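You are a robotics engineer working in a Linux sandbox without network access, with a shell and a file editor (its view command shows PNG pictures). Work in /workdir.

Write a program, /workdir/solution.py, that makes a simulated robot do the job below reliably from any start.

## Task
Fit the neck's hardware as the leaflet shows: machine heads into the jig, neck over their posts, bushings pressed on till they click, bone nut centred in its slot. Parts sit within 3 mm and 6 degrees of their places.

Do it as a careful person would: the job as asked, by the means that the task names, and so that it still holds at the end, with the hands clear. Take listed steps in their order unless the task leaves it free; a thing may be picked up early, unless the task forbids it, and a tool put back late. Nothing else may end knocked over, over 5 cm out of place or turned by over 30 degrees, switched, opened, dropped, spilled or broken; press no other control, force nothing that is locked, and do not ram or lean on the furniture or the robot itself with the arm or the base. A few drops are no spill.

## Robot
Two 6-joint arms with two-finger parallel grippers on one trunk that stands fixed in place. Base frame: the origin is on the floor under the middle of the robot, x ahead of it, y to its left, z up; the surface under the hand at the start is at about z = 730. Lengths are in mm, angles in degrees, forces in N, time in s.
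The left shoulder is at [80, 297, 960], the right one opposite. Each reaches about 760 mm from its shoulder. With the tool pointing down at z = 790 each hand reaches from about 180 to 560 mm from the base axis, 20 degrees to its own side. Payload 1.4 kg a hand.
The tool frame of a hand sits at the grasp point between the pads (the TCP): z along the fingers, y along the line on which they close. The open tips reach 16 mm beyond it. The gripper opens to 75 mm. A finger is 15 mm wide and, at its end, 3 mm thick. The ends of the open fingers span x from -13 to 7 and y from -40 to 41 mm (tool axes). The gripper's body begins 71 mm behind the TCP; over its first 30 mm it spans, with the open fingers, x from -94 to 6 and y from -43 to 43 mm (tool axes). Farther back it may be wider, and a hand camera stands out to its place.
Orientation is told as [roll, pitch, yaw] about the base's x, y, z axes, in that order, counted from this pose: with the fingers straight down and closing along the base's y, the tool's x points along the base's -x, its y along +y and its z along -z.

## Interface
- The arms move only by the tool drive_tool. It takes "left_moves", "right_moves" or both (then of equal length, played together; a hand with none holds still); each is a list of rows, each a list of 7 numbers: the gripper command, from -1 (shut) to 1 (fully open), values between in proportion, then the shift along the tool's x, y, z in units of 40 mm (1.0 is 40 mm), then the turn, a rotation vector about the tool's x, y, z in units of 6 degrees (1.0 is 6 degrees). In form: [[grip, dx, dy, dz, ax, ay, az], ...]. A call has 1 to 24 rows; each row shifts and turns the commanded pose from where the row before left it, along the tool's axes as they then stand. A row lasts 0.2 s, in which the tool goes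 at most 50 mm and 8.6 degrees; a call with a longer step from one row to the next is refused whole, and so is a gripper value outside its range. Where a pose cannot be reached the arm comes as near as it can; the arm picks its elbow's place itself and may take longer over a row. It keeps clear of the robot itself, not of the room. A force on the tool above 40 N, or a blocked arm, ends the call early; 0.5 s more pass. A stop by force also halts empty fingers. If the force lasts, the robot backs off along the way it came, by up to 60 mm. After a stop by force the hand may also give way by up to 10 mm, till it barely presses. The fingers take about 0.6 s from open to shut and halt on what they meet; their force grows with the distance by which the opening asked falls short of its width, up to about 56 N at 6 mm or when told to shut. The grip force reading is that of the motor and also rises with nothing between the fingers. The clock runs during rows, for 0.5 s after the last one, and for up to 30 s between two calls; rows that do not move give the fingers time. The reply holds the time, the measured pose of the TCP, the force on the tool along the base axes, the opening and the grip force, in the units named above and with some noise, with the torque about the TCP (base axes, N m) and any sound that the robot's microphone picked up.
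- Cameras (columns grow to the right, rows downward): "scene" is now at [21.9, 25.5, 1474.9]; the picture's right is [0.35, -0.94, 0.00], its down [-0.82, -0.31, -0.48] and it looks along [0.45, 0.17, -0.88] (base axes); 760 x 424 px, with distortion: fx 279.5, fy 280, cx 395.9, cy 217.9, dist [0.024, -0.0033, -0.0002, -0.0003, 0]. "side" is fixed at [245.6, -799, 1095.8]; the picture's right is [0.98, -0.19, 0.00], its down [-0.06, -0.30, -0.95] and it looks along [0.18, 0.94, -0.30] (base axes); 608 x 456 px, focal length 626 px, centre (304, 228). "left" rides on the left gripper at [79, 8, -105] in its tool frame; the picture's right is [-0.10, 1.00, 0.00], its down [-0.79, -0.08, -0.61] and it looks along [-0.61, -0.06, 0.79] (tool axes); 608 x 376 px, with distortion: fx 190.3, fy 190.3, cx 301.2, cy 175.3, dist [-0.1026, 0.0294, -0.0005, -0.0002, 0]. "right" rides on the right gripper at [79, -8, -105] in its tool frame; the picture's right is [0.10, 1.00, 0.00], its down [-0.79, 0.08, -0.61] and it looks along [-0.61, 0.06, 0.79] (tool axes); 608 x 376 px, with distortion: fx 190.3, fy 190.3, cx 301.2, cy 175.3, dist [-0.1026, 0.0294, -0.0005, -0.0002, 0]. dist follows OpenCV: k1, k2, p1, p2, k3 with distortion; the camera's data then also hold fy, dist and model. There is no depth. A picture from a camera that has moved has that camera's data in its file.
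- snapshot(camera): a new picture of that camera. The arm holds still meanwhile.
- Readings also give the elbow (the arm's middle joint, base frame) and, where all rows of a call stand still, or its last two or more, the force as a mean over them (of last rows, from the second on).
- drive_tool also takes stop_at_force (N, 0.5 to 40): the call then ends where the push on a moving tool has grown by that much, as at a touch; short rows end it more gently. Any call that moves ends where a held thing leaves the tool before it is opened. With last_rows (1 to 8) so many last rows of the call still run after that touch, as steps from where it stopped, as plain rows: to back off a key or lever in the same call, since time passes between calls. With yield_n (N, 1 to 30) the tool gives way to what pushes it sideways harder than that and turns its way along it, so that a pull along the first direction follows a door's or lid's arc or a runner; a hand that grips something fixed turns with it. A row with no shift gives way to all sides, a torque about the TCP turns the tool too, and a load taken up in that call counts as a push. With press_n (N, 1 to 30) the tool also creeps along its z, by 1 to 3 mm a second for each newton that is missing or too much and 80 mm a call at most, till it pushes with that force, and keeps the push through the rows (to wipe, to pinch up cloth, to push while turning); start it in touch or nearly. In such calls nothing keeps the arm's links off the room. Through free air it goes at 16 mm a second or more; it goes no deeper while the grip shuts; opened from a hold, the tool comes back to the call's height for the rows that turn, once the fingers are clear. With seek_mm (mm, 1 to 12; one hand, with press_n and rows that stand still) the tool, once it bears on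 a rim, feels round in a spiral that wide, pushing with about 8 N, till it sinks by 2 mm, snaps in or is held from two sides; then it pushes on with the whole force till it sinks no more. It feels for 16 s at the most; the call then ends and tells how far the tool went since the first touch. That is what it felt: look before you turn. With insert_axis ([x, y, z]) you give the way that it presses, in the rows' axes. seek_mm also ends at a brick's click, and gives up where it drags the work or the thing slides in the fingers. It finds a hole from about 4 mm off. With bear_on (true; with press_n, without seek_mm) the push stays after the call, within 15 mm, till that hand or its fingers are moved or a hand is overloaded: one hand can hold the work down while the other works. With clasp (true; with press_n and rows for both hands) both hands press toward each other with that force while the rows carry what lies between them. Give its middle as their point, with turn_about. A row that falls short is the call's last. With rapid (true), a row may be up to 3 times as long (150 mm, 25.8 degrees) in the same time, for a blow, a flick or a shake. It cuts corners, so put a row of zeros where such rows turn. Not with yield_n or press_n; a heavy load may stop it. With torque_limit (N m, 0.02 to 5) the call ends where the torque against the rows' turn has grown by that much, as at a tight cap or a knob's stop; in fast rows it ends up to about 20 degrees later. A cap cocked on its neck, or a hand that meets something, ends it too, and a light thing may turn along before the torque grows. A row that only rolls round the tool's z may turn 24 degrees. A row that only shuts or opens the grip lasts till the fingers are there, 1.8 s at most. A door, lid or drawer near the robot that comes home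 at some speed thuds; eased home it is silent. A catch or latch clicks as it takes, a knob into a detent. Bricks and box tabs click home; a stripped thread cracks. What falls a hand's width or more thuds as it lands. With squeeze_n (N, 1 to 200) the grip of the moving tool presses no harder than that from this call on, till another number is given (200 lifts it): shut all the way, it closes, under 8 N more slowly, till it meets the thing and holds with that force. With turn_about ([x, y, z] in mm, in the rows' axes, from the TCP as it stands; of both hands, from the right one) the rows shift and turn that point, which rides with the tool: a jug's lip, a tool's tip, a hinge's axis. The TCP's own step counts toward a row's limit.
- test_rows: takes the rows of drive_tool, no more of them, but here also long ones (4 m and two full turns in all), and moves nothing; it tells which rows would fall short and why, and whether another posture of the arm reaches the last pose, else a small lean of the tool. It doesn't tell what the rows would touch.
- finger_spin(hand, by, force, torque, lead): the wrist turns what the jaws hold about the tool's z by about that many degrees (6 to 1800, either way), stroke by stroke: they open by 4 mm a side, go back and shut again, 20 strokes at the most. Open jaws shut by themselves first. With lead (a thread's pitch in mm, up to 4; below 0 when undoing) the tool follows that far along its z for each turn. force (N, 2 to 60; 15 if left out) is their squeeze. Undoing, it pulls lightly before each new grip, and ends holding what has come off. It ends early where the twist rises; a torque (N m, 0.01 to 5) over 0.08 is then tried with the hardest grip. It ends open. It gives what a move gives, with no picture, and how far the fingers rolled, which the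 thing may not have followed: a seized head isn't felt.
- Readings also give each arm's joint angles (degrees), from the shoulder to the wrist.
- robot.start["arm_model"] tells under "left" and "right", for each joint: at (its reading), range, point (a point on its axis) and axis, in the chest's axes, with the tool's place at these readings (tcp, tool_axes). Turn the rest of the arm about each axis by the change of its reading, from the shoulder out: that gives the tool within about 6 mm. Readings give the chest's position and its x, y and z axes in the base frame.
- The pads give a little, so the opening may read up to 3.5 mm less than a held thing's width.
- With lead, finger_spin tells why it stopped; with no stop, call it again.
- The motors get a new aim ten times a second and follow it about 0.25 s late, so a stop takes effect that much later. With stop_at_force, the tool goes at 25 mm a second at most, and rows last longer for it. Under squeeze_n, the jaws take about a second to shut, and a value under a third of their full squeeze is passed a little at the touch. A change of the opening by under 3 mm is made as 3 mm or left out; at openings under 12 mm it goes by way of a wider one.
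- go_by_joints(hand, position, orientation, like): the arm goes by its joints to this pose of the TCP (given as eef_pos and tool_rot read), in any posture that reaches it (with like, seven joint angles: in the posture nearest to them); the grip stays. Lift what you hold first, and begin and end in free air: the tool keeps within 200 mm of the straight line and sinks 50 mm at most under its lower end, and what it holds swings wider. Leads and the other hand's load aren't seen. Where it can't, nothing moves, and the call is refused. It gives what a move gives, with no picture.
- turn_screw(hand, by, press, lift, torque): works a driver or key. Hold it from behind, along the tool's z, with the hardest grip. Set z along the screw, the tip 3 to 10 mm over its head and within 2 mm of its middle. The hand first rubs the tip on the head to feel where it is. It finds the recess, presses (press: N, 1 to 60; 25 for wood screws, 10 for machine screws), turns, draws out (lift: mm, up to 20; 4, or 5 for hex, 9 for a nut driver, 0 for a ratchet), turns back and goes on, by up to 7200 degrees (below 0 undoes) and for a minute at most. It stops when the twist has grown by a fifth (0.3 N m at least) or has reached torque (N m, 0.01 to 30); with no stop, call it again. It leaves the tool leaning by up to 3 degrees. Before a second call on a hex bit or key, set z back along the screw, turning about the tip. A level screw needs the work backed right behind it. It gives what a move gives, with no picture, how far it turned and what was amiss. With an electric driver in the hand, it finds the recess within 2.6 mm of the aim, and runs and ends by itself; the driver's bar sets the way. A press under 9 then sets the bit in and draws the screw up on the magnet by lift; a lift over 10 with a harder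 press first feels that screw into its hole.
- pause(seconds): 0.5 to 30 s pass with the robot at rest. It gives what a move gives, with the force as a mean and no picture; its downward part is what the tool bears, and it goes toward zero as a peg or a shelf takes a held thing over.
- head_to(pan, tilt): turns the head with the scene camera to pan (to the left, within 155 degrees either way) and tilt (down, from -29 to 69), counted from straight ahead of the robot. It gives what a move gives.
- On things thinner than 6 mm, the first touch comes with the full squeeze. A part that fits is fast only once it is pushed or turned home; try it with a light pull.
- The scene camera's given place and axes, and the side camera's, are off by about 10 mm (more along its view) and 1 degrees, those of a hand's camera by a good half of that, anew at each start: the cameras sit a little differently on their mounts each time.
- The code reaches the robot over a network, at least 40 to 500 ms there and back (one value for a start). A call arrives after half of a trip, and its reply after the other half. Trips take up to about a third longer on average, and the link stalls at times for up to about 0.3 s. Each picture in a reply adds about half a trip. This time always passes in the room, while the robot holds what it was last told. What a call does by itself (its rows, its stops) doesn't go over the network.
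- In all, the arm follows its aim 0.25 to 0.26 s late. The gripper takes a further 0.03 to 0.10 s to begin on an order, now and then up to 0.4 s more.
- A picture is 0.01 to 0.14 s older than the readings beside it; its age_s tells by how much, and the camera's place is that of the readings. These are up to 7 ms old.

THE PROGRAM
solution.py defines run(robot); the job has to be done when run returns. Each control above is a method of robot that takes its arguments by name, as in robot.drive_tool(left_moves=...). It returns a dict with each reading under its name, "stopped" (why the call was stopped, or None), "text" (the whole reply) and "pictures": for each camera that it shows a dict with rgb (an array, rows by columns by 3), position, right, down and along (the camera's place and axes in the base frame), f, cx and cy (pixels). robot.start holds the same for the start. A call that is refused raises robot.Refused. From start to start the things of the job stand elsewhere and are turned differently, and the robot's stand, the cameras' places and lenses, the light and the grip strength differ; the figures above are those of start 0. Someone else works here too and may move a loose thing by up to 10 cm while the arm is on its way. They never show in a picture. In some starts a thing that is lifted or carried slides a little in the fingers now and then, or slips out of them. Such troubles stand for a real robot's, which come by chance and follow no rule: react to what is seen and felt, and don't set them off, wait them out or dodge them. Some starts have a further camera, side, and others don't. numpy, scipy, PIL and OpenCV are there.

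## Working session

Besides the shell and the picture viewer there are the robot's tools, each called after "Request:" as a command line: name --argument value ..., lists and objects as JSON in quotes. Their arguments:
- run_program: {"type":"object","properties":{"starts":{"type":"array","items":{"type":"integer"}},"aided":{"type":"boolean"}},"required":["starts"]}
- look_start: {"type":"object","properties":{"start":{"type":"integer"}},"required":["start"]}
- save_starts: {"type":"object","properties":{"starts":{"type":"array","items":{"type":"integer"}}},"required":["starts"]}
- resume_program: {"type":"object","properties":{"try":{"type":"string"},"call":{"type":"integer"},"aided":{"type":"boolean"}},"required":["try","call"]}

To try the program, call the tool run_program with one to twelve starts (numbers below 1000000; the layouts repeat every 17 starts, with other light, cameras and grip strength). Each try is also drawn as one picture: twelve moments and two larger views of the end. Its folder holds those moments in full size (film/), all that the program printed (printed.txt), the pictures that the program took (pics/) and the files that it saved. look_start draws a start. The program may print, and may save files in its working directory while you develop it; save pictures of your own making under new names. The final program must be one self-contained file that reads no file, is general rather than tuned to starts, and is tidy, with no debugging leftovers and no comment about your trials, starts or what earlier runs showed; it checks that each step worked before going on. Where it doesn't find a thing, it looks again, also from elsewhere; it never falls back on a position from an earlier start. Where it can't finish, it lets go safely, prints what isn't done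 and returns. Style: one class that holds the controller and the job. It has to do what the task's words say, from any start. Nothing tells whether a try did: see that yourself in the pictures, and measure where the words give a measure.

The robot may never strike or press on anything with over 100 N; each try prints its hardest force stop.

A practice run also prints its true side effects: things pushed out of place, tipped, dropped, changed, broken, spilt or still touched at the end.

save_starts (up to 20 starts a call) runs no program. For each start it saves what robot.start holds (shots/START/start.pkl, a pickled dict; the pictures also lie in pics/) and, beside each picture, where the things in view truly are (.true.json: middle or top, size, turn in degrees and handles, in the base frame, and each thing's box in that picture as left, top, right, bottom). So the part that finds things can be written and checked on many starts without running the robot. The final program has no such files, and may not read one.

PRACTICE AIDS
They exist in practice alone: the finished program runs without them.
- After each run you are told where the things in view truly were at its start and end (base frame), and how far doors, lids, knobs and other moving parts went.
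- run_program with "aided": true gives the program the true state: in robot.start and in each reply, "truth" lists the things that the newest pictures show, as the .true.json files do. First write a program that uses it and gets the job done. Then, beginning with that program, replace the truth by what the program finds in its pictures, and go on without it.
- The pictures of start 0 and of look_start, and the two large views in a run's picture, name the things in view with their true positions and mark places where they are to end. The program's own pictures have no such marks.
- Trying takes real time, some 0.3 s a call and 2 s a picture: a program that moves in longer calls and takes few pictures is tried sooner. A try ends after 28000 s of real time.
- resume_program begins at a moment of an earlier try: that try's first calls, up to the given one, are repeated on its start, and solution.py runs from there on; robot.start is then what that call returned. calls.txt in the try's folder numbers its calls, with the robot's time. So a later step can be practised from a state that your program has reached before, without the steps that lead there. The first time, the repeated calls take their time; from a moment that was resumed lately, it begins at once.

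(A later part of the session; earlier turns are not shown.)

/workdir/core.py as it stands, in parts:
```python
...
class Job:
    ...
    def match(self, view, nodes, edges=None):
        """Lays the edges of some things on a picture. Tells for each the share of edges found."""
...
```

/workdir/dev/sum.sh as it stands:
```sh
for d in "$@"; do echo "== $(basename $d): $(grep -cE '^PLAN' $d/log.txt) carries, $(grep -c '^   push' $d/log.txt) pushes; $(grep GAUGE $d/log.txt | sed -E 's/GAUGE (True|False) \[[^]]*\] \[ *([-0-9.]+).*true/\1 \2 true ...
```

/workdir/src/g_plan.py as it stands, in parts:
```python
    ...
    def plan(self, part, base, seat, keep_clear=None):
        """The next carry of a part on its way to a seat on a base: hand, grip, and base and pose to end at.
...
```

Request:
run_program --starts '[126,130,131,132,133,134,135,136,137,138,139,140]' --aided true

```text
start 126: the program ran to its end; ended at 1381 s after 709 calls; force stops 0; side effects: none; picture: runs/053_start126/film.png
truly, at the start (base frame, mm): maple guitar neck middle [426.0, 197.0, 765.0], turned -90.0 degrees; treble machine head middle [498.0, 133.0, 757.0], turned 166.0 degrees; treble machine head middle [520.0, 76.0, 757.0], turned -95.0 degrees; treble machine head middle [537.0, 17.0, 757.0], turned -79.0 degrees; bass machine head middle [520.0, -30.0, 757.0], turned -86.0 degrees; bass machine head middle [447.0, -193.0, 748.0], turned -116.0 degrees; bass machine head middle [520.0, -136.0, 757.0], turned -88.0 degrees; bone string nut middle [523.0, 320.0, 752.0], turned -90.0 degrees; brass bushing middle [502.0, 262.0, 752.0], turned 90.0 degrees; brass bushing middle [502.0, 222.0, 752.0], turned 90.0 degrees; brass bushing middle [502.0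, 182.0, 752.0], turned 90.0 degrees; brass bushing middle [544.0, 262.0, 752.0], turned 90.0 degrees; brass bushing middle [544.0, 222.0, 752.0], turned 90.0 degrees; brass bushing middle [544.0, 182.0, 752.0], turned 90.0 degrees; green job board middle [544.0, 200.0, 741.0], turned -90.0 degrees; headstock jig middle [640.0, 206.0, 758.0], turned -90.0 degrees
truly, at the end (base frame, mm): maple guitar neck middle [614.0, 192.0, 777.0], turned -93.0 degrees; treble machine head middle [562.0, -85.0, 772.0], turned -93.0 degrees; treble machine head middle [566.0, -11.0, 772.0], turned -92.0 degrees; treble machine head middle [564.0, -48.0, 772.0], turned -93.0 degrees; bass machine head middle [636.0, -89.0, 772.0], turned -93.0 degrees; bass machine head middle [638.0, -52.0, 772.0], turned -94.0 degrees; bass machine head middle [640.0, -15.0, 772.0], turned -93.0 degrees; bone string nut middle [606.0, 45.0, 789.0], turned -93.0 degrees; brass bushing middle [582.0, -9.0, 778.0], turned 57.0 degrees; brass bushing middle [580.0, -46.0, 778.0], turned 46.0 degrees; brass bushing middle [622.0, -49.0, 778.0], turned 57.0 degrees; brass bushing middle [578.0, -83.0, 778.0], turned 46.0 degrees; brass bushing middle [620.0, -86.0, 778.0], turned 47.0 degrees; brass bushing middle [624.0, -12.0, 778.0], turned 82.0 degrees; green job board middle [544.0, 200.0, 741.0], turned -90.0 degrees; yellow power plug middle [643.0, -349.0, 736.0], turned 92.0 degrees
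truly, parts that move: mailer right front ear turns from 90 (shut) to 0 (open) degrees: -0 at the start, -0 to -0 on the way, -0 at the end

start 130: the program ran to its end; ended at 1000 s after 512 calls; force stops 0; side effects: none; picture: runs/053_start130/film.png
truly, at the start (base frame, mm): maple guitar neck middle [326.0, 97.0, 765.0], turned -90.0 degrees; treble machine head middle [435.0, 45.0, 757.0], turned 80.0 degrees; treble machine head middle [420.0, -24.0, 757.0], turned -95.0 degrees; treble machine head middle [408.0, -75.0, 757.0], turned 86.0 degrees; bass machine head middle [420.0, -130.0, 757.0], turned -86.0 degrees; bass machine head middle [420.0, -186.0, 757.0], turned -95.0 degrees; bass machine head middle [336.0, -268.0, 757.0], turned 104.0 degrees; bone string nut middle [423.0, 220.0, 752.0], turned -90.0 degrees; brass bushing middle [402.0, 162.0, 752.0], turned 90.0 degrees; brass bushing middle [402.0, 122.0, 752.0], turned 90.0 degrees; brass bushing middle [402.0, 82.0, 752.0], turned 90.0 degrees; brass bushing middle [444.0, 162.0, 752.0], turned 90.0 degrees; brass bushing middle [444.0, 122.0, 752.0], turned 90.0 degrees; brass bushing middle [444.0, 82.0, 752.0], turned 90.0 degrees; green job board middle [444.0, 100.0, 741.0], turned -90.0 degrees; headstock jig middle [540.0, 106.0, 758.0], turned -90.0 degrees
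truly, at the end (base frame, mm): maple guitar neck middle [540.0, 97.0, 777.0], turned -90.0 degrees; treble machine head middle [504.0, -145.0, 772.0], turned -90.0 degrees; treble machine head middle [504.0, -108.0, 772.0], turned -89.0 degrees; treble machine head middle [504.0, -182.0, 772.0], turned -90.0 degrees; bass machine head middle [578.0, -108.0, 772.0], turned -90.0 degrees; bass machine head middle [578.0, -145.0, 772.0], turned -90.0 degrees; bass machine head middle [578.0, -182.0, 772.0], turned -90.0 degrees; bone string nut middle [541.0, -51.0, 789.0], turned -90.0 degrees; brass bushing middle [520.0, -180.0, 778.0], turned 61.0 degrees; brass bushing middle [520.0, -106.0, 778.0], turned 61.0 degrees; brass bushing middle [562.0, -143.0, 778.0], turned 63.0 degrees; brass bushing middle [520.0, -143.0, 778.0], turned 53.0 degrees; brass bushing middle [562.0, -180.0, 778.0], turned 60.0 degrees; brass bushing middle [562.0, -106.0, 778.0], turned 59.0 degrees; yellow power plug middle [543.0, -449.0, 736.0], turned 92.0 degrees; white power plug middle [582.0, -414.0, 736.0], turned 91.0 degrees

start 131: the program ran to its end; ended at 1139 s after 556 calls; force stops 0; side effects: none; picture: runs/053_start131/film.png
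truly, at the start (base frame, mm): maple guitar neck middle [276.0, 247.0, 765.0], turned -90.0 degrees; treble machine head middle [370.0, 177.0, 757.0], turned -86.0 degrees; treble machine head middle [370.0, 126.0, 757.0], turned -95.0 degrees; treble machine head middle [401.0, 35.0, 757.0], turned -144.0 degrees; bass machine head middle [388.0, -39.0, 757.0], turned -122.0 degrees; bass machine head middle [381.0, -141.0, 752.0], turned -176.0 degrees; bass machine head middle [285.0, -96.0, 757.0], turned -90.0 degrees; bone string nut middle [373.0, 370.0, 752.0], turned -90.0 degrees; brass bushing middle [352.0, 312.0, 752.0], turned 90.0 degrees; brass bushing middle [352.0, 272.0, 752.0], turned 90.0 degrees; brass bushing middle [352.0, 232.0, 752.0], turned 90.0 degrees; brass bushing middle [394.0, 312.0, 752.0], turned 90.0 degrees; brass bushing middle [394.0, 272.0, 752.0], turned 90.0 degrees; brass bushing middle [394.0, 232.0, 752.0], turned 90.0 degrees; green job board middle [394.0, 250.0, 741.0], turned -90.0 degrees; headstock jig middle [490.0, 256.0, 758.0], turned -90.0 degrees
truly, at the end (base frame, mm): maple guitar neck middle [490.0, 246.0, 777.0], turned -90.0 degrees; treble machine head middle [453.0, 41.0, 772.0], turned -90.0 degrees; treble machine head middle [453.0, 4.0, 772.0], turned -89.0 degrees; treble machine head middle [453.0, -33.0, 772.0], turned -90.0 degrees; bass machine head middle [527.0, 5.0, 772.0], turned -89.0 degrees; bass machine head middle [528.0, -32.0, 772.0], turned -89.0 degrees; bass machine head middle [527.0, 41.0, 772.0], turned -90.0 degrees; bone string nut middle [490.0, 98.0, 789.0], turned -90.0 degrees; brass bushing middle [469.0, 6.0, 778.0], turned 60.0 degrees; brass bushing middle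 [469.0, -31.0, 778.0], turned 45.0 degrees; brass bushing middle [511.0, 44.0, 778.0], turned 79.0 degrees; brass bushing middle [469.0, 43.0, 778.0], turned 59.0 degrees; brass bushing middle [511.0, -30.0, 778.0], turned 58.0 degrees; brass bushing middle [511.0, 7.0, 778.0], turned 81.0 degrees; green job board middle [394.0, 250.0, 741.0], turned -90.0 degrees; yellow power plug middle [493.0, -299.0, 736.0], turned 92.0 degrees

start 132: the program ran to its end; ended at 1160 s after 557 calls; force stops 0; side effects: none; picture: runs/053_start132/film.png
truly, at the start (base frame, mm): maple guitar neck middle [376.0, 97.0, 765.0], turned -90.0 degrees; treble machine head middle [470.0, 27.0, 757.0], turned -86.0 degrees; treble machine head middle [470.0, -24.0, 757.0], turned -95.0 degrees; treble machine head middle [470.0, -79.0, 757.0], turned -88.0 degrees; bass machine head middle [470.0, -130.0, 757.0], turned -86.0 degrees; bass machine head middle [473.0, -196.0, 757.0], turned -128.0 degrees; bass machine head middle [394.0, -270.0, 757.0], turned 144.0 degrees; bone string nut middle [473.0, 220.0, 752.0], turned -90.0 degrees; brass bushing middle [452.0, 162.0, 752.0], turned 90.0 degrees; brass bushing middle [452.0, 122.0, 752.0], turned 90.0 degrees; brass bushing middle [452.0, 82.0, 752.0], turned 90.0 degrees; brass bushing middle [494.0, 162.0, 752.0], turned 90.0 degrees; brass bushing middle [494.0, 122.0, 752.0], turned 90.0 degrees; brass bushing middle [494.0, 82.0, 752.0], turned 90.0 degrees; green job board middle [494.0, 100.0, 741.0], turned -90.0 degrees; headstock jig middle [590.0, 106.0, 758.0], turned -90.0 degrees
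truly, at the end (base frame, mm): maple guitar neck middle [576.0, 95.0, 777.0], turned -92.0 degrees; treble machine head middle [530.0, -183.0, 772.0], turned -92.0 degrees; treble machine head middle [532.0, -109.0, 772.0], turned -92.0 degrees; treble machine head middle [531.0, -146.0, 772.0], turned -92.0 degrees; bass machine head middle [607.0, -111.0, 772.0], turned -92.0 degrees; bass machine head middle [605.0, -148.0, 772.0], turned -92.0 degrees; bass machine head middle [604.0, -185.0, 772.0], turned -92.0 degrees; bone string nut middle [570.0, -53.0, 789.0], turned -91.0 degrees; brass bushing middle [546.0, -181.0, 778.0], turned 42.0 degrees; brass bushing middle [547.0, -144.0, 778.0], turned 58.0 degrees; brass bushing middle [591.0, -108.0, 778.0], turned 58.0 degrees; brass bushing middle [549.0, -107.0, 778.0], turned 34.0 degrees; brass bushing middle [588.0, -182.0, 778.0], turned 106.0 degrees; brass bushing middle [589.0, -145.0, 778.0], turned 56.0 degrees; yellow power plug middle [593.0, -449.0, 736.0], turned 92.0 degrees; white power plug middle [632.0, -414.0, 736.0], turned 91.0 degrees
truly, parts that move: mailer right front ear turns from 90 (shut) to 0 (open) degrees: -0 at the start, -0 to -0 on the way, -0 at the end

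start 133: the program ran to its end; ended at 1004 s after 566 calls; force stops 0; side effects: none; picture: runs/053_start133/film.png
truly, at the start (base frame, mm): maple guitar neck middle [376.0, 97.0, 765.0], turned -90.0 degrees; treble machine head middle [470.0, 27.0, 757.0], turned -86.0 degrees; treble machine head middle [470.0, -24.0, 757.0], turned -95.0 degrees; treble machine head middle [470.0, -79.0, 757.0], turned -88.0 degrees; bass machine head middle [470.0, -130.0, 757.0], turned -86.0 degrees; bass machine head middle [474.0, -225.0, 757.0], turned -95.0 degrees; bass machine head middle [382.0, -285.0, 753.0], turned 150.0 degrees; bone string nut middle [473.0, 220.0, 752.0], turned -90.0 degrees; brass bushing middle [452.0, 162.0, 752.0], turned 90.0 degrees; brass bushing middle [452.0, 122.0, 752.0], turned 90.0 degrees; brass bushing middle [452.0, 82.0, 752.0], turned 90.0 degrees; brass bushing middle [494.0, 162.0, 752.0], turned 90.0 degrees; brass bushing middle [494.0, 122.0, 752.0], turned 90.0 degrees; brass bushing middle [494.0, 82.0, 752.0], turned 90.0 degrees; green job board middle [494.0, 100.0, 741.0], turned -90.0 degrees; headstock jig middle [590.0, 106.0, 758.0], turned -90.0 degrees
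truly, at the end (base frame, mm): maple guitar neck middle [581.0, 96.0, 777.0], turned -91.0 degrees; treble machine head middle [537.0, -182.0, 772.0], turned -92.0 degrees; treble machine head middle [538.0, -145.0, 772.0], turned -91.0 degrees; treble machine head middle [539.0, -108.0, 772.0], turned -91.0 degrees; bass machine head middle [612.0, -147.0, 772.0], turned -91.0 degrees; bass machine head middle [613.0, -110.0, 772.0], turned -91.0 degrees; bass machine head middle [611.0, -184.0, 772.0], turned -91.0 degrees; bone string nut middle [577.0, -52.0, 789.0], turned -91.0 degrees; brass bushing middle [554.0, -144.0, 778.0], turned 32.0 degrees; brass bushing middle [554.0, -181.0, 778.0], turned 56.0 degrees; brass bushing middle [596.0, -145.0, 778.0], turned 58.0 degrees; brass bushing middle [555.0, -107.0, 778.0], turned 47.0 degrees; brass bushing middle [595.0, -182.0, 778.0], turned 32.0 degrees; brass bushing middle [597.0, -108.0, 778.0], turned 59.0 degrees; yellow power plug middle [593.0, -449.0, 736.0], turned 92.0 degrees; white power plug middle [632.0, -414.0, 736.0], turned 91.0 degrees
truly, parts that move: mailer right front ear turns from 90 (shut) to 0 (open) degrees: -0 at the start, -0 to -0 on the way, -0 at the end

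start 134: the program ran to its end; ended at 1260 s after 707 calls; force stops 0; side effects: none; picture: runs/053_start134/film.png
truly, at the start (base frame, mm): maple guitar neck middle [426.0, 247.0, 765.0], turned -90.0 degrees; treble machine head middle [520.0, 177.0, 757.0], turned -86.0 degrees; treble machine head middle [520.0, 126.0, 757.0], turned -95.0 degrees; treble machine head middle [520.0, 71.0, 757.0], turned -88.0 degrees; bass machine head middle [520.0, 20.0, 757.0], turned -86.0 degrees; bass machine head middle [537.0, -75.0, 757.0], turned -84.0 degrees; bass machine head middle [440.0, -115.0, 757.0], turned -131.0 degrees; bone string nut middle [523.0, 370.0, 752.0], turned -90.0 degrees; brass bushing middle [502.0, 312.0, 752.0], turned 90.0 degrees; brass bushing middle [502.0, 272.0, 752.0], turned 90.0 degrees; brass bushing middle [502.0, 232.0, 752.0], turned 90.0 degrees; brass bushing middle [544.0, 312.0, 752.0], turned 90.0 degrees; brass bushing middle [544.0, 272.0, 752.0], turned 90.0 degrees; brass bushing middle [544.0, 232.0, 752.0], turned 90.0 degrees; green job board middle [544.0, 250.0, 741.0], turned -90.0 degrees; headstock jig middle [640.0, 256.0, 758.0], turned -90.0 degrees
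truly, at the end (base frame, mm): maple guitar neck middle [614.0, 247.0, 777.0], turned -94.0 degrees; treble machine head middle [559.0, 8.0, 772.0], turned -94.0 degrees; treble machine head middle [562.0, 45.0, 772.0], turned -94.0 degrees; treble machine head middle [556.0, -28.0, 772.0], turned -94.0 degrees; bass machine head middle [630.0, -34.0, 772.0], turned -94.0 degrees; bass machine head middle [636.0, 40.0, 772.0], turned -94.0 degrees; bass machine head middle [633.0, 3.0, 772.0], turned -94.0 degrees; bone string nut middle [604.0, 99.0, 789.0], turned -94.0 degrees; brass bushing middle [575.0, 10.0, 778.0], turned 61.0 degrees; brass bushing middle [578.0, 46.0, 778.0], turned 70.0 degrees; brass bushing middle [617.0, 6.0, 778.0], turned 82.0 degrees; brass bushing middle [572.0, -27.0, 778.0], turned 56.0 degrees; brass bushing middle [620.0, 43.0, 778.0], turned 71.0 degrees; brass bushing middle [614.0, -30.0, 778.0], turned 101.0 degrees; green job board middle [544.0, 250.0, 741.0], turned -90.0 degrees; headstock jig middle [614.0, 256.0, 758.0], turned -94.0 degrees
truly, parts that move: mailer right inner wall turns from 90 (shut) to 0 (open) degrees: -0 at the start, -0 to -0 on the way, -0 at the end; mailer left inner wall turns from 90 (shut) to 0 (open) degrees: -0 at the start, -0 to -0 on the way, -0 at the end; mailer right front ear turns from 90 (shut) to 0 (open) degrees: -0 at the start, -0 to -0 on the way, -0 at the end

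start 135: the program ran to its end; ended at 884 s after 507 calls; force stops 0; side effects: none; picture: runs/053_start135/film.png
truly, at the start (base frame, mm): maple guitar neck middle [376.0, 47.0, 765.0], turned -90.0 degrees; treble machine head middle [470.0, -23.0, 757.0], turned -86.0 degrees; treble machine head middle [470.0, -74.0, 757.0], turned -95.0 degrees; treble machine head middle [458.0, -272.0, 757.0], turned -97.0 degrees; bass machine head middle [470.0, -180.0, 757.0], turned -86.0 degrees; bass machine head middle [366.0, -321.0, 757.0], turned 134.0 degrees; bass machine head middle [467.0, -329.0, 752.0], turned 3.0 degrees; bone string nut middle [473.0, 170.0, 752.0], turned -90.0 degrees; brass bushing middle [452.0, 112.0, 752.0], turned 90.0 degrees; brass bushing middle [452.0, 72.0, 752.0], turned 90.0 degrees; brass bushing middle [452.0, 32.0, 752.0], turned 90.0 degrees; brass bushing middle [494.0, 112.0, 752.0], turned 90.0 degrees; brass bushing middle [494.0, 72.0, 752.0], turned 90.0 degrees; brass bushing middle [494.0, 32.0, 752.0], turned 90.0 degrees; green job board middle [494.0, 50.0, 741.0], turned -90.0 degrees; headstock jig middle [590.0, 56.0, 758.0], turned -90.0 degrees
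truly, at the end (base frame, mm): maple guitar neck middle [590.0, 47.0, 777.0], turned -90.0 degrees; treble machine head middle [553.0, -158.0, 772.0], turned -91.0 degrees; treble machine head middle [554.0, -195.0, 772.0], turned -90.0 degrees; treble machine head middle [554.0, -232.0, 772.0], turned -90.0 degrees; bass machine head middle [627.0, -158.0, 772.0], turned -91.0 degrees; bass machine head middle [627.0, -232.0, 772.0], turned -91.0 degrees; bass machine head middle [627.0, -195.0, 772.0], turned -91.0 degrees; bone string nut middle [590.0, -101.0, 789.0], turned -90.0 degrees; brass bushing middle [570.0, -230.0, 778.0], turned 60.0 degrees; brass bushing middle [570.0, -193.0, 778.0], turned 60.0 degrees; brass bushing middle [612.0, -193.0, 778.0], turned 60.0 degrees; brass bushing middle [570.0, -156.0, 778.0], turned 59.0 degrees; brass bushing middle [612.0, -156.0, 778.0], turned 61.0 degrees; brass bushing middle [612.0, -230.0, 778.0], turned 60.0 degrees; yellow power plug middle [593.0, -499.0, 736.0], turned 92.0 degrees; white power plug middle [632.0, -464.0, 736.0], turned 91.0 degrees

start 136: the program ran to its end; ended at 835 s after 467 calls; force stops 0; side effects: none; picture: runs/053_start136/film.png
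truly, at the start (base frame, mm): maple guitar neck middle [276.0, 147.0, 765.0], turned -90.0 degrees; treble machine head middle [370.0, 77.0, 757.0], turned -86.0 degrees; treble machine head middle [370.0, 26.0, 757.0], turned -95.0 degrees; treble machine head middle [302.0, -215.0, 757.0], turned -4.0 degrees; bass machine head middle [370.0, -80.0, 757.0], turned -86.0 degrees; bass machine head middle [363.0, -249.0, 750.0], turned 171.0 degrees; bass machine head middle [370.0, -187.0, 757.0], turned -88.0 degrees; bone string nut middle [373.0, 270.0, 752.0], turned -90.0 degrees; brass bushing middle [352.0, 212.0, 752.0], turned 90.0 degrees; brass bushing middle [352.0, 172.0, 752.0], turned 90.0 degrees; brass bushing middle [352.0, 132.0, 752.0], turned 90.0 degrees; brass bushing middle [394.0, 212.0, 752.0], turned 90.0 degrees; brass bushing middle [394.0, 172.0, 752.0], turned 90.0 degrees; brass bushing middle [394.0, 132.0, 752.0], turned 90.0 degrees; green job board middle [394.0, 150.0, 741.0], turned -90.0 degrees; headstock jig middle [490.0, 156.0, 758.0], turned -90.0 degrees
truly, at the end (base frame, mm): maple guitar neck middle [490.0, 147.0, 777.0], turned -90.0 degrees; treble machine head middle [454.0, -59.0, 772.0], turned -90.0 degrees; treble machine head middle [454.0, -96.0, 772.0], turned -90.0 degrees; treble machine head middle [454.0, -133.0, 772.0], turned -90.0 degrees; bass machine head middle [528.0, -96.0, 772.0], turned -91.0 degrees; bass machine head middle [528.0, -133.0, 772.0], turned -90.0 degrees; bass machine head middle [528.0, -58.0, 772.0], turned -90.0 degrees; bone string nut middle [490.0, -1.0, 789.0], turned -90.0 degrees; brass bushing middle [469.0, -130.0, 778.0], turned 43.0 degrees; brass bushing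 middle [469.0, -56.0, 778.0], turned 50.0 degrees; brass bushing middle [511.0, -130.0, 778.0], turned 39.0 degrees; brass bushing middle [469.0, -93.0, 778.0], turned 50.0 degrees; brass bushing middle [511.0, -56.0, 778.0], turned 54.0 degrees; brass bushing middle [511.0, -93.0, 778.0], turned 53.0 degrees; yellow power plug middle [493.0, -399.0, 736.0], turned 92.0 degrees; white power plug middle [532.0, -364.0, 736.0], turned 91.0 degrees

start 137: the program ran to its end; ended at 1277 s after 623 calls; force stops 0; side effects: none; picture: runs/053_start137/film.png
truly, at the start (base frame, mm): maple guitar neck middle [376.0, 147.0, 765.0], turned -90.0 degrees; treble machine head middle [487.0, 79.0, 757.0], turned -60.0 degrees; treble machine head middle [470.0, 26.0, 757.0], turned -95.0 degrees; treble machine head middle [470.0, -29.0, 757.0], turned -88.0 degrees; bass machine head middle [470.0, -80.0, 757.0], turned -86.0 degrees; bass machine head middle [470.0, -135.0, 757.0], turned -95.0 degrees; bass machine head middle [388.0, -233.0, 753.0], turned 150.0 degrees; bone string nut middle [473.0, 270.0, 752.0], turned -90.0 degrees; brass bushing middle [452.0, 212.0, 752.0], turned 90.0 degrees; brass bushing middle [452.0, 172.0, 752.0], turned 90.0 degrees; brass bushing middle [452.0, 132.0, 752.0], turned 90.0 degrees; brass bushing middle [494.0, 212.0, 752.0], turned 90.0 degrees; brass bushing middle [494.0, 172.0, 752.0], turned 90.0 degrees; brass bushing middle [494.0, 132.0, 752.0], turned 90.0 degrees; green job board middle [494.0, 150.0, 741.0], turned -90.0 degrees; headstock jig middle [590.0, 156.0, 758.0], turned -90.0 degrees
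truly, at the end (base frame, mm): maple guitar neck middle [574.0, 145.0, 777.0], turned -92.0 degrees; treble machine head middle [527.0, -133.0, 772.0], turned -92.0 degrees; treble machine head middle [530.0, -59.0, 772.0], turned -93.0 degrees; treble machine head middle [529.0, -96.0, 772.0], turned -92.0 degrees; bass machine head middle [603.0, -98.0, 772.0], turned -92.0 degrees; bass machine head middle [604.0, -61.0, 772.0], turned -92.0 degrees; bass machine head middle [601.0, -135.0, 772.0], turned -92.0 degrees; bone string nut middle [569.0, -3.0, 789.0], turned -92.0 degrees; brass bushing middle [546.0, -57.0, 778.0], turned 81.0 degrees; brass bushing middle [544.0, -131.0, 778.0], turned 33.0 degrees; brass bushing middle [586.0, -133.0, 778.0], turned 55.0 degrees; brass bushing middle [545.0, -94.0, 778.0], turned 50.0 degrees; brass bushing middle [587.0, -96.0, 778.0], turned 35.0 degrees; brass bushing middle [588.0, -59.0, 778.0], turned 71.0 degrees; yellow power plug middle [593.0, -399.0, 736.0], turned 92.0 degrees; white power plug middle [632.0, -364.0, 736.0], turned 91.0 degrees

start 138: the program ran to its end; ended at 1218 s after 652 calls; force stops 0; side effects: none; picture: runs/053_start138/film.png
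truly, at the start (base frame, mm): maple guitar neck middle [376.0, 147.0, 765.0], turned -90.0 degrees; treble machine head middle [470.0, 77.0, 757.0], turned -86.0 degrees; treble machine head middle [470.0, 26.0, 757.0], turned -95.0 degrees; treble machine head middle [470.0, -29.0, 757.0], turned -88.0 degrees; bass machine head middle [470.0, -80.0, 757.0], turned -86.0 degrees; bass machine head middle [476.0, -171.0, 757.0], turned -81.0 degrees; bass machine head middle [380.0, -220.0, 757.0], turned 105.0 degrees; bone string nut middle [473.0, 270.0, 752.0], turned -90.0 degrees; brass bushing middle [452.0, 212.0, 752.0], turned 90.0 degrees; brass bushing middle [452.0, 172.0, 752.0], turned 90.0 degrees; brass bushing middle [452.0, 132.0, 752.0], turned 90.0 degrees; brass bushing middle [494.0, 212.0, 752.0], turned 90.0 degrees; brass bushing middle [494.0, 172.0, 752.0], turned 90.0 degrees; brass bushing middle [494.0, 132.0, 752.0], turned 90.0 degrees; green job board middle [494.0, 150.0, 741.0], turned -90.0 degrees; headstock jig middle [590.0, 156.0, 758.0], turned -90.0 degrees
truly, at the end (base frame, mm): maple guitar neck middle [567.0, 144.0, 777.0], turned -93.0 degrees; treble machine head middle [515.0, -133.0, 772.0], turned -93.0 degrees; treble machine head middle [519.0, -59.0, 772.0], turned -93.0 degrees; treble machine head middle [517.0, -96.0, 772.0], turned -93.0 degrees; bass machine head middle [593.0, -63.0, 772.0], turned -93.0 degrees; bass machine head middle [591.0, -100.0, 772.0], turned -93.0 degrees; bass machine head middle [589.0, -137.0, 772.0], turned -93.0 degrees; bone string nut middle [560.0, -4.0, 789.0], turned -93.0 degrees; brass bushing middle [534.0, -94.0, 778.0], turned 48.0 degrees; brass bushing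 middle [532.0, -131.0, 778.0], turned 53.0 degrees; brass bushing middle [575.0, -97.0, 778.0], turned 71.0 degrees; brass bushing middle [535.0, -58.0, 778.0], turned 33.0 degrees; brass bushing middle [574.0, -134.0, 778.0], turned 31.0 degrees; brass bushing middle [577.0, -60.0, 778.0], turned 72.0 degrees; yellow power plug middle [593.0, -399.0, 736.0], turned 92.0 degrees; white power plug middle [632.0, -364.0, 736.0], turned 91.0 degrees

start 139: the program ran to its end; ended at 1492 s after 732 calls; force stops 0; side effects: none; picture: runs/053_start139/film.png
truly, at the start (base frame, mm): maple guitar neck middle [376.0, 197.0, 765.0], turned -90.0 degrees; treble machine head middle [470.0, 127.0, 757.0], turned -86.0 degrees; treble machine head middle [470.0, 76.0, 757.0], turned -95.0 degrees; treble machine head middle [489.0, -23.0, 757.0], turned 128.0 degrees; bass machine head middle [397.0, -162.0, 757.0], turned -9.0 degrees; bass machine head middle [482.0, -107.0, 757.0], turned 173.0 degrees; bass machine head middle [458.0, -187.0, 748.0], turned -86.0 degrees; bone string nut middle [473.0, 320.0, 752.0], turned -90.0 degrees; brass bushing middle [452.0, 262.0, 752.0], turned 90.0 degrees; brass bushing middle [452.0, 222.0, 752.0], turned 90.0 degrees; brass bushing middle [452.0, 182.0, 752.0], turned 90.0 degrees; brass bushing middle [494.0, 262.0, 752.0], turned 90.0 degrees; brass bushing middle [494.0, 222.0, 752.0], turned 90.0 degrees; brass bushing middle [494.0, 182.0, 752.0], turned 90.0 degrees; green job board middle [494.0, 200.0, 741.0], turned -90.0 degrees; headstock jig middle [590.0, 206.0, 758.0], turned -90.0 degrees
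truly, at the end (base frame, mm): maple guitar neck middle [565.0, 193.0, 777.0], turned -94.0 degrees; treble machine head middle [511.0, -47.0, 772.0], turned -93.0 degrees; treble machine head middle [514.0, -10.0, 772.0], turned -94.0 degrees; treble machine head middle [509.0, -84.0, 772.0], turned -93.0 degrees; bass machine head middle [582.0, -88.0, 772.0], turned -94.0 degrees; bass machine head middle [585.0, -52.0, 772.0], turned -94.0 degrees; bass machine head middle [587.0, -15.0, 772.0], turned -94.0 degrees; bone string nut middle [554.0, 45.0, 789.0], turned -94.0 degrees; brass bushing middle [530.0, -8.0, 778.0], turned 56.0 degrees; brass bushing middle [525.0, -82.0, 778.0], turned 139.0 degrees; brass bushing middle [572.0, -11.0, 778.0], turned 76.0 degrees; brass bushing middle [527.0, -45.0, 778.0], turned 56.0 degrees; brass bushing middle [567.0, -85.0, 778.0], turned 48.0 degrees; brass bushing middle [569.0, -48.0, 778.0], turned 46.0 degrees; green job board middle [494.0, 200.0, 741.0], turned -90.0 degrees; yellow power plug middle [593.0, -349.0, 736.0], turned 92.0 degrees
truly, parts that move: mailer right front ear turns from 90 (shut) to 0 (open) degrees: -0 at the start, -0 to -0 on the way, -0 at the end

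start 140: the program ran to its end; ended at 1197 s after 617 calls; force stops 0; side effects: none; picture: runs/053_start140/film.png
truly, at the start (base frame, mm): maple guitar neck middle [376.0, 147.0, 765.0], turned -90.0 degrees; treble machine head middle [470.0, 77.0, 757.0], turned -86.0 degrees; treble machine head middle [470.0, 26.0, 757.0], turned -95.0 degrees; treble machine head middle [470.0, -29.0, 757.0], turned -88.0 degrees; bass machine head middle [470.0, -80.0, 757.0], turned -86.0 degrees; bass machine head middle [392.0, -227.0, 754.0], turned 45.0 degrees; bass machine head middle [481.0, -233.0, 752.0], turned 41.0 degrees; bone string nut middle [473.0, 270.0, 752.0], turned -90.0 degrees; brass bushing middle [452.0, 212.0, 752.0], turned 90.0 degrees; brass bushing middle [452.0, 172.0, 752.0], turned 90.0 degrees; brass bushing middle [452.0, 132.0, 752.0], turned 90.0 degrees; brass bushing middle [494.0, 212.0, 752.0], turned 90.0 degrees; brass bushing middle [494.0, 172.0, 752.0], turned 90.0 degrees; brass bushing middle [494.0, 132.0, 752.0], turned 90.0 degrees; green job board middle [494.0, 150.0, 741.0], turned -90.0 degrees
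truly, at the end (base frame, mm): maple guitar neck middle [567.0, 144.0, 777.0], turned -93.0 degrees; treble machine head middle [514.0, -133.0, 772.0], turned -93.0 degrees; treble machine head middle [518.0, -60.0, 772.0], turned -93.0 degrees; treble machine head middle [516.0, -96.0, 772.0], turned -93.0 degrees; bass machine head middle [592.0, -64.0, 772.0], turned -93.0 degrees; bass machine head middle [588.0, -138.0, 772.0], turned -93.0 degrees; bass machine head middle [590.0, -101.0, 772.0], turned -94.0 degrees; bone string nut middle [557.0, -4.0, 789.0], turned -93.0 degrees; brass bushing middle [532.0, -95.0, 778.0], turned 50.0 degrees; brass bushing middle [530.0, -132.0, 778.0], turned 51.0 degrees; brass bushing middle [574.0, -97.0, 778.0], turned 73.0 degrees; brass bushing middle [534.0, -58.0, 778.0], turned 65.0 degrees; brass bushing middle [572.0, -134.0, 778.0], turned 33.0 degrees; brass bushing middle [576.0, -60.0, 778.0], turned 72.0 degrees; yellow power plug middle [593.0, -399.0, 736.0], turned 92.0 degrees; white power plug middle [632.0, -364.0, 736.0], turned 91.0 degrees
truly, parts that move: mailer right inner wall turns from 90 (shut) to 0 (open) degrees: -0 at the start, -0 to -0 on the way, -0 at the end; mailer right front ear turns from 90 (shut) to 0 (open) degrees: -0 at the start, -0 to -0 on the way, -0 at the end
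```

```bash
cd /workdir; sh dev/sum.sh runs/053_*; cat runs/053_*/printed.txt | head
```

```text
== 053_start126: 24 carries, 6 pushes; True -1.3 true -0.0;
TROUBLE a machine head is not where it was call 164 view 38
TROUBLE a machine head does not go into its place call 206 view 48
== 053_start130: 18 carries, 6 pushes; True -0.8 true 0.4;
== 053_start131: 16 carries, 6 pushes; False -1.5 true -2.0;True -0.5 true 0.0;
== 053_start132: 19 carries, 6 pushes; True -0.6 true -1.3;
TROUBLE a bushing is not where it was call 318 view 84
== 053_start133: 19 carries, 6 pushes; True -0. true -0.4;
== 053_start134: 21 carries, 6 pushes; False -2.1 true -1.9;True 0.8 true 1.1;
TROUBLE the fingers do not get round a jig call 111 view 26
   !! stopped in row 15 (left hand): the held thing left the tool; the commanded pose is now the measured one 
TROUBLE the left arm was stopped: None call 288 view 66
== 053_start135: 16 carries, 6 pushes; True -0.6 true -0.6;
== 053_start136: 15 carries, 6 pushes; True -0.3 true 0.0;
== 053_start137: 19 carries, 6 pushes; True -1. true -0.1;
== 053_start138: 20 carries, 6 pushes; True 0.3 true 0.7;
TROUBLE a machine head is not where it was call 42 view 10
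== 053_start139: 21 carries, 6 pushes; True -0.2 true -0.7;
TROUBLE a machine head is not where it was call 109 view 26
TROUBLE a machine head does not go into its place call 289 view 64
   !! stopped in row 17 (left hand): the held thing left the tool; the commanded pose is now the measured one 
TROUBLE the left arm was stopped: None call 560 view 130
== 053_start140: 21 carries, 6 pushes; True -0.6 true -1.4;
   !! stopped in row 6 (right hand): the held thing left the tool; the commanded pose is now the measured one 
TROUBLE the right arm was stopped: None call 368 view 98
```

```bash
cd /workdir; cat src/c_image.py
```

```text
# ------------------------------------------------------------------ pictures

RED, PALE, YELLOW, BRASS = np.array([(1, -0.3, 0), (0, 0, 1), (1, 0, -1), (0, 1, -1)], "f4")


def greenness(image):
    red, green, blue = np.moveaxis(image, -1, 0)
    return np.minimum(1.5 * green - red - 0.5 * blue, 2 * (green - red))


def project(lens, points):
    """Pixels of points given in the camera's frame."""
    x, y = (points[..., i] / np.maximum(points[..., 2], 1e-3) for i in (0, 1))
    k1, k2, p1, p2, k3 = lens.get("dist", np.zeros(5))
    r = np.minimum(x * x + y * y, 12)
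    bend = 1 + r * (k1 + r * (k2 + r * k3))
    u = x * bend + 2 * p1 * x * y + p2 * (r + 2 * x * x)
    v = y * bend + p1 * (r + 2 * y * y) + 2 * p2 * x * y
    return np.stack([lens["f"] * u + lens["cx"], lens.get("fy", lens["f"]) * v + lens["cy"]], -1)


def in_picture(lens, points, margin=3):
    pixels = project(lens, points)
    size = np.array(lens["rgb"].shape[1::-1])
    return ((points[..., 2] > 15) & (np.hypot(points[..., 0], points[..., 1]) < 2.2 * points[..., 2])
            & (pixels > margin).all(-1) & (pixels < size - 1 - margin).all(-1))


def camera_pose(lens):
    axes = np.array([lens["right"], lens["down"], lens["along"]], float).T
    return pose(lens["position"], Rotation.from_matrix(axes).as_matrix())


def showing_edges(lens, form, place, scene):
    """The edge points of a shape that show in a picture, and the step in colour across each.

    The shape's place and those in the scene are given in the camera's frame."""
    points = carry(place, form.points)
    across = np.cross(points, form.pieces @ place[:3, :3].T)[:, :2]
    size = np.linalg.norm(across, axis=1)
    facing = size > 0.2 * np.linalg.norm(points, axis=1) * np.linalg.norm(form.pieces, axis=1)
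    i = np.flatnonzero(in_picture(lens, points) & facing)
    rays = points[i] / points[i, 2:]
    pixel = np.c_[across[i] / size[i, None], np.zeros(len(i))] / lens["f"]
    depth, material = cast(scene, np.zeros(3), np.vstack([rays + pixel * k for k in (1.2, -1.2, 0.15, -0.15)]))
    material = material.reshape(4, -1)
    colour = PALETTE[material]
    wide, close = np.nan_to_num(colour[0] - colour[1]), np.nan_to_num(colour[2] - colour[3])
    strength = np.linalg.norm(close, axis=1)
    good = ((depth.reshape(4, -1)[2:].min(0) > points[i, 2] * 0.996 - 0.4) & (strength > 35)
            & (np.linalg.norm(close - wide, axis=1) < 0.5 * strength)
            & ((material != MATERIALS.index("mirror")).all(0) | (material == MATERIALS.index("chrome")).any(0)))
    gleam, wide = GLEAM[material[:2, good]], wide[good]
    steady = np.linalg.solve(np.eye(3) + np.einsum("snki,snkj->nij", gleam, gleam), wide[..., None])[..., 0]
    steady *= ((steady * wide).sum(1) / ((steady ** 2).sum(1) + 1e-9))[:, None]
    return form.points[i[good]], form.pieces[i[good]], steady


def finger_edges(lens, place, opening):
    """Like showing_edges, for the outline of the two fingers."""
    z = np.linspace(14.5, -43, 48)
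    outer, back, inner = (np.interp(-z, -FINGER[:, 0], FINGER[:, i]) for i in (1, 2, 3))
    front = np.full(len(z), FINGER_FRONT)
    points, pieces = [], []
    for side in (-1, 1):
        curves = [np.c_[x, side * (opening / 2 + y), z]
                  for x, y in ((front, outer), (back, inner), (front, inner))]
        out, rear, fore = (project(lens, carry(place, curve)) for curve in curves)
        shown = [z < np.inf] + [(side * (a[:, 0] - np.interp(a[:, 1], b[:, 1], b[:, 0])) < -0.3)
                                & (a[:, 1] < out[-1, 1] - 8) for a, b in ((rear, fore), (fore, rear))]
        for curve, keep, way in zip(curves, shown, (side, -side, -side)):
            points.append(curve[keep])
            pieces.append(np.gradient(curve, axis=0)[keep] * way)
    points = np.vstack(points)
    return points, np.vstack(pieces), np.tile([-90.0, -110.0, -90.0], (len(points), 1))


def edge_motion(lens, place, points, pieces):
    """Pixels of edge points, their normals, lengths, and how they move with a twist of the shape."""
    seen = carry(place, points)
    pixels = project(lens, seen)
    slope = np.stack([project(lens, seen + axis * 0.02) - pixels for axis in place[:3, :3].T], 2) / 0.02
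    along = np.einsum("nij,nj->ni", slope, pieces)
    length = np.linalg.norm(along, axis=1) + 1e-9
    normals = np.c_[-along[:, 1], along[:, 0]] / length[:, None]
    return pixels, normals, length, np.concatenate([slope, np.cross(points[:, None], slope)], 2)


def edge_offsets(image, pixels, normals, steps, reach):
    """How far along its normal each expected colour step is found, and how clearly (0 to 1)."""
    offsets = np.arange(-reach - 1, reach + 1.01, 0.5)
    line = pixels[:, None] + normals[:, None] * offsets[None, :, None]
    sideways = normals[:, None, ::-1] * [1, -1]
    colours = sum(cv2.remap(image, (line + sideways * k).astype("f4"), None, cv2.INTER_LINEAR,
                            borderMode=cv2.BORDER_REPLICATE) for k in (-0.8, 0, 0.8)) / 3
    level = np.einsum("nkc,nc->nk", colours, steps / (steps ** 2).sum(1, keepdims=True))
    rise = (level[:, 4:] - level[:, :-4] + level[:, 3:-1] - level[:, 1:-3]) / 2
    offsets, before, here, after = offsets[3:-3], rise[:, :-2], rise[:, 1:-1], rise[:, 2:]
    peaks = np.where((here >= before) & (here > after), here, 0)
    best = (np.arange(len(pixels)),
            (np.minimum(peaks, 0.6) * np.exp(-0.5 * (offsets / reach) ** 2)).argmax(1))
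    a, b, c = before[best], here[best], after[best]
    fine = 0.25 * np.clip((a - c) / np.minimum(a - 2 * b + c, -1e-6), -1, 1)
    return offsets[best[1]] + fine, np.clip((peaks[best] - 0.07) / 0.18, 0, 1)


def best_shift(image, pixels, normals, steps, motion):
    """Searches normally distributed unknowns for the values that lay edge points on their edges.

    motion tells how each point moves in the picture for one standard deviation of each unknown."""
    random = np.random.RandomState(0)
    keep = random.permutation(len(pixels))[:220]
    pixels, motion = pixels[keep], motion[keep]
    wanted = (normals[:, :, None] * (steps / (steps ** 2).sum(1, keepdims=True))[:, None])[keep]
    wanted = wanted.reshape(-1, 6).astype("f4")
    mean, cover = np.zeros(motion.shape[2]), np.eye(motion.shape[2]) * 1.7
    for _ in range(12):
        scatter = np.sqrt(np.einsum("nik,kl,nil->", motion, cover, motion) / len(keep))
        blur = np.clip(scatter / 4, 0.8, 3.5)
        soft = cv2.GaussianBlur(image, (0, 0), blur)
        slopes = np.concatenate([cv2.Sobel(soft, -1, *way, ksize=1) for way in ((1, 0), (0, 1))], 2)
        slopes[[0, -1]] = slopes[:, [0, -1]] = 0
        tries = random.multivariate_normal(mean, cover, 1500)
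        u, v = (np.clip(pixels[:, i] + tries @ motion[:, i].T + 0.5, 0, image.shape[1 - i] - 1).astype(int)
                for i in (0, 1))
        rise = np.einsum("snk,nk->sn", slopes[v, u], wanted) * np.hypot(blur, 1) * 1.25
        score = np.clip(rise, -0.1, 0.5).mean(1) - 0.002 * (tries ** 2).sum(1)
        best = tries[np.argsort(-score)[:80]]
        mean, cover = best.mean(0), np.cov(best.T) * 1.2
        if scatter < 1.2:
            break
    return mean


def stamp(form, cell, margin):
    """A shape as seen from above on the felt, and the place of that picture's corner."""
    corners = np.clip(form.corners, form.points.min(0), form.points.max(0))
    x, y = (np.arange(corners[:, i].min() - margin, corners[:, i].max() + margin, cell / 2) for i in (0, 1))
    colours = PALETTE[heights([(form, flat())], grid_of(x, y))[1]]
    colours = np.where(np.isnan(colours), COLOURS["felt"], colours).astype("f4")
    return cv2.GaussianBlur(colours, (0, 0), 1.5)[::2, ::2], (x[0], y[0])


def top_view(lens, image, frame, half, cell):
    """A picture laid out on the plane z = 0 of a frame that is given in the camera's frame."""
    x, y = (np.arange(-size, size, cell) for size in half)
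    points = carry(frame, grid_of(x, y))
    top = cv2.remap(image.astype("f4"), project(lens, points).astype("f4"), None, cv2.INTER_LINEAR)
    top[~in_picture(lens, points)] = np.median(image[::8, ::8])
    return top


def felt_in(view, frame):
    """The pose of the board's green top in the plane z = 0 of a frame, or None."""
    cell, half = 5.0, np.array([700, 900])
    green = top_view(view.lens, greenness(view.image), frame, half, cell)
    mask = cv2.medianBlur((green > max(12, 0.5 * np.percentile(green, 99))).astype("u1"), 3)
    mask = cv2.morphologyEx(mask, cv2.MORPH_CLOSE, np.ones((23, 23)))
    for outline in cv2.findContours(mask, cv2.RETR_EXTERNAL, cv2.CHAIN_APPROX_SIMPLE)[0]:
        middle, size, angle = cv2.minAreaRect(outline)
        if np.abs(np.sort(size) * cell / 2 - BOARD_HALF).max() < 25:
            angle += 90 * (size[0] > size[1])
            return flat(*(np.array(middle) * cell - half), yaw=(angle + 90) % 180 - 90)
    return None


def brass_spots(view, frame, reach):
    """Points in the plane z = 0 of a frame at which brass spots of a bushing's size show, the nearest first."""
    top = top_view(view.lens, view.image @ BRASS / (view.image.sum(2) + 20), frame, (reach + 25,) * 2, 1.0)
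    spots, ground = (cv2.morphologyEx(top, cv2.MORPH_OPEN, cv2.getStructuringElement(cv2.MORPH_ELLIPSE, (size, size)))
                     for size in (7, 23))
    stats, middles = cv2.connectedComponentsWithStats((spots - ground > 0.06).astype("u1"))[2:]
    middles = middles[(stats[:, 4] > 50) & (stats[:, 2:4].max(1) < 28)] - reach - 25
    return sorted((np.r_[middle, 0] for middle in middles if np.hypot(*middle) < reach), key=np.linalg.norm)


def outline_fits(view, frame, shapes):
    """Lays (shape, pose) pairs on a brass spot on the felt round a frame's origin: each one's misfit and shift."""
    cell, play, fits = 0.4, 6.0, []
    brass = view.image @ YELLOW / (view.image.sum(2) + 20)
    top = top_view(view.lens, brass, frame, (14 + play,) * 2, cell)
    top = np.clip((top - np.median(top)) / 0.2, 0, 1)
    rays = carry(frame, grid_of(*[np.arange(-14, 14, cell)] * 2))
    for form, place in shapes:
        depth = cast([(form, frame @ place)], np.zeros(3), rays.reshape(-1, 3))[0].reshape(rays.shape[:2])
        outline = np.minimum(cv2.GaussianBlur(np.isfinite(depth).astype("f4"), (0, 0), 1.1 / cell) * 1.6, 1)
        misfit, _, at, _ = cv2.minMaxLoc(cv2.matchTemplate(top, outline, cv2.TM_SQDIFF) / outline.sum())
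        fits.append((misfit, flat(*(np.array(at) * cell - play))))
    return zip(*fits)


def sightings(view, frame, half, cell, yaws, tint, stamps):
    """Where stamps match the top view of a picture, compared in one tint: (score, stamp, pose), best first."""
    image, found = view.image @ tint, []
    for yaw in yaws:
        top = top_view(view.lens, image, frame @ flat(yaw=yaw), half, cell)
        for number, (colours, corner) in enumerate(stamps):
            template = (colours @ tint).astype("f4")
            contrast = cv2.matchTemplate(top, template, cv2.TM_CCOEFF) / template.var() / template.size
            score = cv2.matchTemplate(top, template, cv2.TM_CCOEFF_NORMED) * np.clip(contrast / 0.4, 0, 1)
            for peak in np.argwhere((score > 0.35) & (score == cv2.dilate(score, np.ones((9, 9))))):
                place = flat(yaw=yaw) @ flat(*(peak[::-1] * cell - half - corner))
                found.append((score[tuple(peak)], number, place))
    return sorted(found, key=lambda item: -item[0])
```

```bash
cd /workdir; cat > /tmp/sl.py <<'EOF'
import glob,re
seen={}
tot=set()
for f in sorted(glob.glob('runs/*/log.txt')):
    run,st=re.match(r'runs/(\d+)_start(\d+)',f).groups()
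    L=open(f).read().split('\n')
    if not any(l.startswith('FOUND') for l in L): continue
    if 'FINISHED' in L: tot.add(st)
    n=0;plan=''
    for l in L:
        if l.startswith('PLAN'): n+=1;plan=l
        if 'left the tool' in l or 'not in the fingers' in l:
            print(run,st,'carry',n,plan.split()[1] if plan else '-',plan.split(' to ')[1].split()[0] if plan else '', l.strip()[:60],'OK' if 'FINISHED' in L else 'FAIL')
print(len(tot))
EOF
python /tmp/sl.py
```

```text
021 5 carry 8 neck7 jig6 TROUBLE a neck is not in the fingers as it should be FAIL
021 5 carry 9 neck7 jig6 TROUBLE a neck is not in the fingers as it should be FAIL
021 5 carry 10 neck7 jig6 TROUBLE a neck is not in the fingers as it should be FAIL
021 5 carry 11 neck7 jig6 TROUBLE a neck is not in the fingers as it should be FAIL
021 5 carry 12 neck7 jig6 TROUBLE a neck is not in the fingers as it should be FAIL
021 5 carry 13 neck7 jig6 TROUBLE a neck is not in the fingers as it should be FAIL
021 5 carry 14 neck7 jig6 TROUBLE a neck is not in the fingers as it should be FAIL
021 5 carry 14 neck7 jig6 RuntimeError: the neck is not in place (a neck is not in the FAIL
025 0 carry 14 nut8 neck7 !! stopped in row 7 (left hand): the held thing left the too FAIL
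025 0 carry 15 nut8 neck7 TROUBLE a nut is not in the fingers as it should be call 478 FAIL
025 0 carry 15 nut8 neck7 !! stopped in row 8 (left hand): the held thing left the too FAIL
025 0 carry 16 nut8 neck7 TROUBLE a nut is not in the fingers as it should be call 493 FAIL
025 1 carry 23 nut8 neck7 TROUBLE a nut is not in the fingers as it should be call 729 FAIL
025 1 carry 24 nut8 neck7 TROUBLE a nut is not in the fingers as it should be call 749 FAIL
025 1 carry 25 nut8 neck7 TROUBLE a nut is not in the fingers as it should be call 769 FAIL
025 1 carry 26 nut8 neck7 TROUBLE a nut is not in the fingers as it should be call 794 FAIL
025 1 carry 26 nut8 neck7 KeyError: 'too much trouble: a nut is not in the fingers as  FAIL
025 13 carry 19 nut8 neck7 TROUBLE a nut is not in the fingers as it should be call 523 FAIL
025 13 carry 20 nut8 neck7 TROUBLE a nut is not in the fingers as it should be call 543 FAIL
025 13 carry 21 nut8 neck7 TROUBLE a nut is not in the fingers as it should be call 563 FAIL
025 13 carry 21 nut8 neck7 KeyError: 'too much trouble: a nut is not in the fingers as  FAIL
025 7 carry 24 nut8 neck7 TROUBLE a nut is not in the fingers as it should be call 647 FAIL
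025 7 carry 26 nut8 neck7 TROUBLE a nut is not in the fingers as it should be call 686 FAIL
025 7 carry 26 nut8 neck7 KeyError: 'too much trouble: a nut is not in the fingers as  FAIL
026 25 carry 6 bass9 jig6 !! stopped in row 9 (left hand): the held thing left the too FAIL
026 26 carry 4 bass9 jig6 !! stopped in row 8 (right hand): the held thing left the to OK
026 29 carry 11 bush17 bass11 TROUBLE a bushing is not in the fingers as it should be call FAIL
026 32 carry 15 bush16 bass9 TROUBLE a bushing is not in the fingers as it should be call OK
026 32 carry 17 bush15 bass11 TROUBLE a bushing is not in the fingers as it should be call OK
027 40 carry 16 nut8 boar5 !! stopped in row 17 (left hand): the held thing left the to OK
027 44 carry 15 bush16 treb12 !! stopped in row 6 (right hand): the held thing left the to OK
028 55 carry 10 neck7 jig6 !! stopped in row 8 (left hand): the held thing left the too OK
034 91 carry 10 neck7 jig6 !! stopped in row 8 (left hand): the held thing left the too OK
034 91 carry 11 neck7 jig6 !! stopped in row 7 (left hand): the held thing left the too OK
034 92 carry 19 bush20 boar5 !! stopped in row 22 (left hand): the held thing left the to OK
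034 93 carry 7 bass9 jig6 !! stopped in row 14 (left hand): the held thing left the to FAIL
035 11 carry 2 treb11 jig6 TROUBLE a machine head is not in the fingers as it should be FAIL
045 113 carry 11 bush18 bass12 !! stopped in row 7 (right hand): the held thing left the to OK
045 114 carry 11 bush17 bass9 !! stopped in row 4 (left hand): the held thing left the too OK
048 124 carry 7 neck7 jig6 !! stopped in row 14 (left hand): the held thing left the to FAIL
048 125 carry 7 bass11 jig6 TROUBLE a machine head is not in the fingers as it should be FAIL
048 125 carry 14 bush19 boar5 !! stopped in row 6 (left hand): the held thing left the too FAIL
053 134 carry 9 bass13 boar5 !! stopped in row 15 (left hand): the held thing left the to OK
053 139 carry 17 bush17 boar5 !! stopped in row 17 (left hand): the held thing left the to OK
053 140 carry 13 bush17 bass14 !! stopped in row 6 (right hand): the held thing left the to OK
87
```

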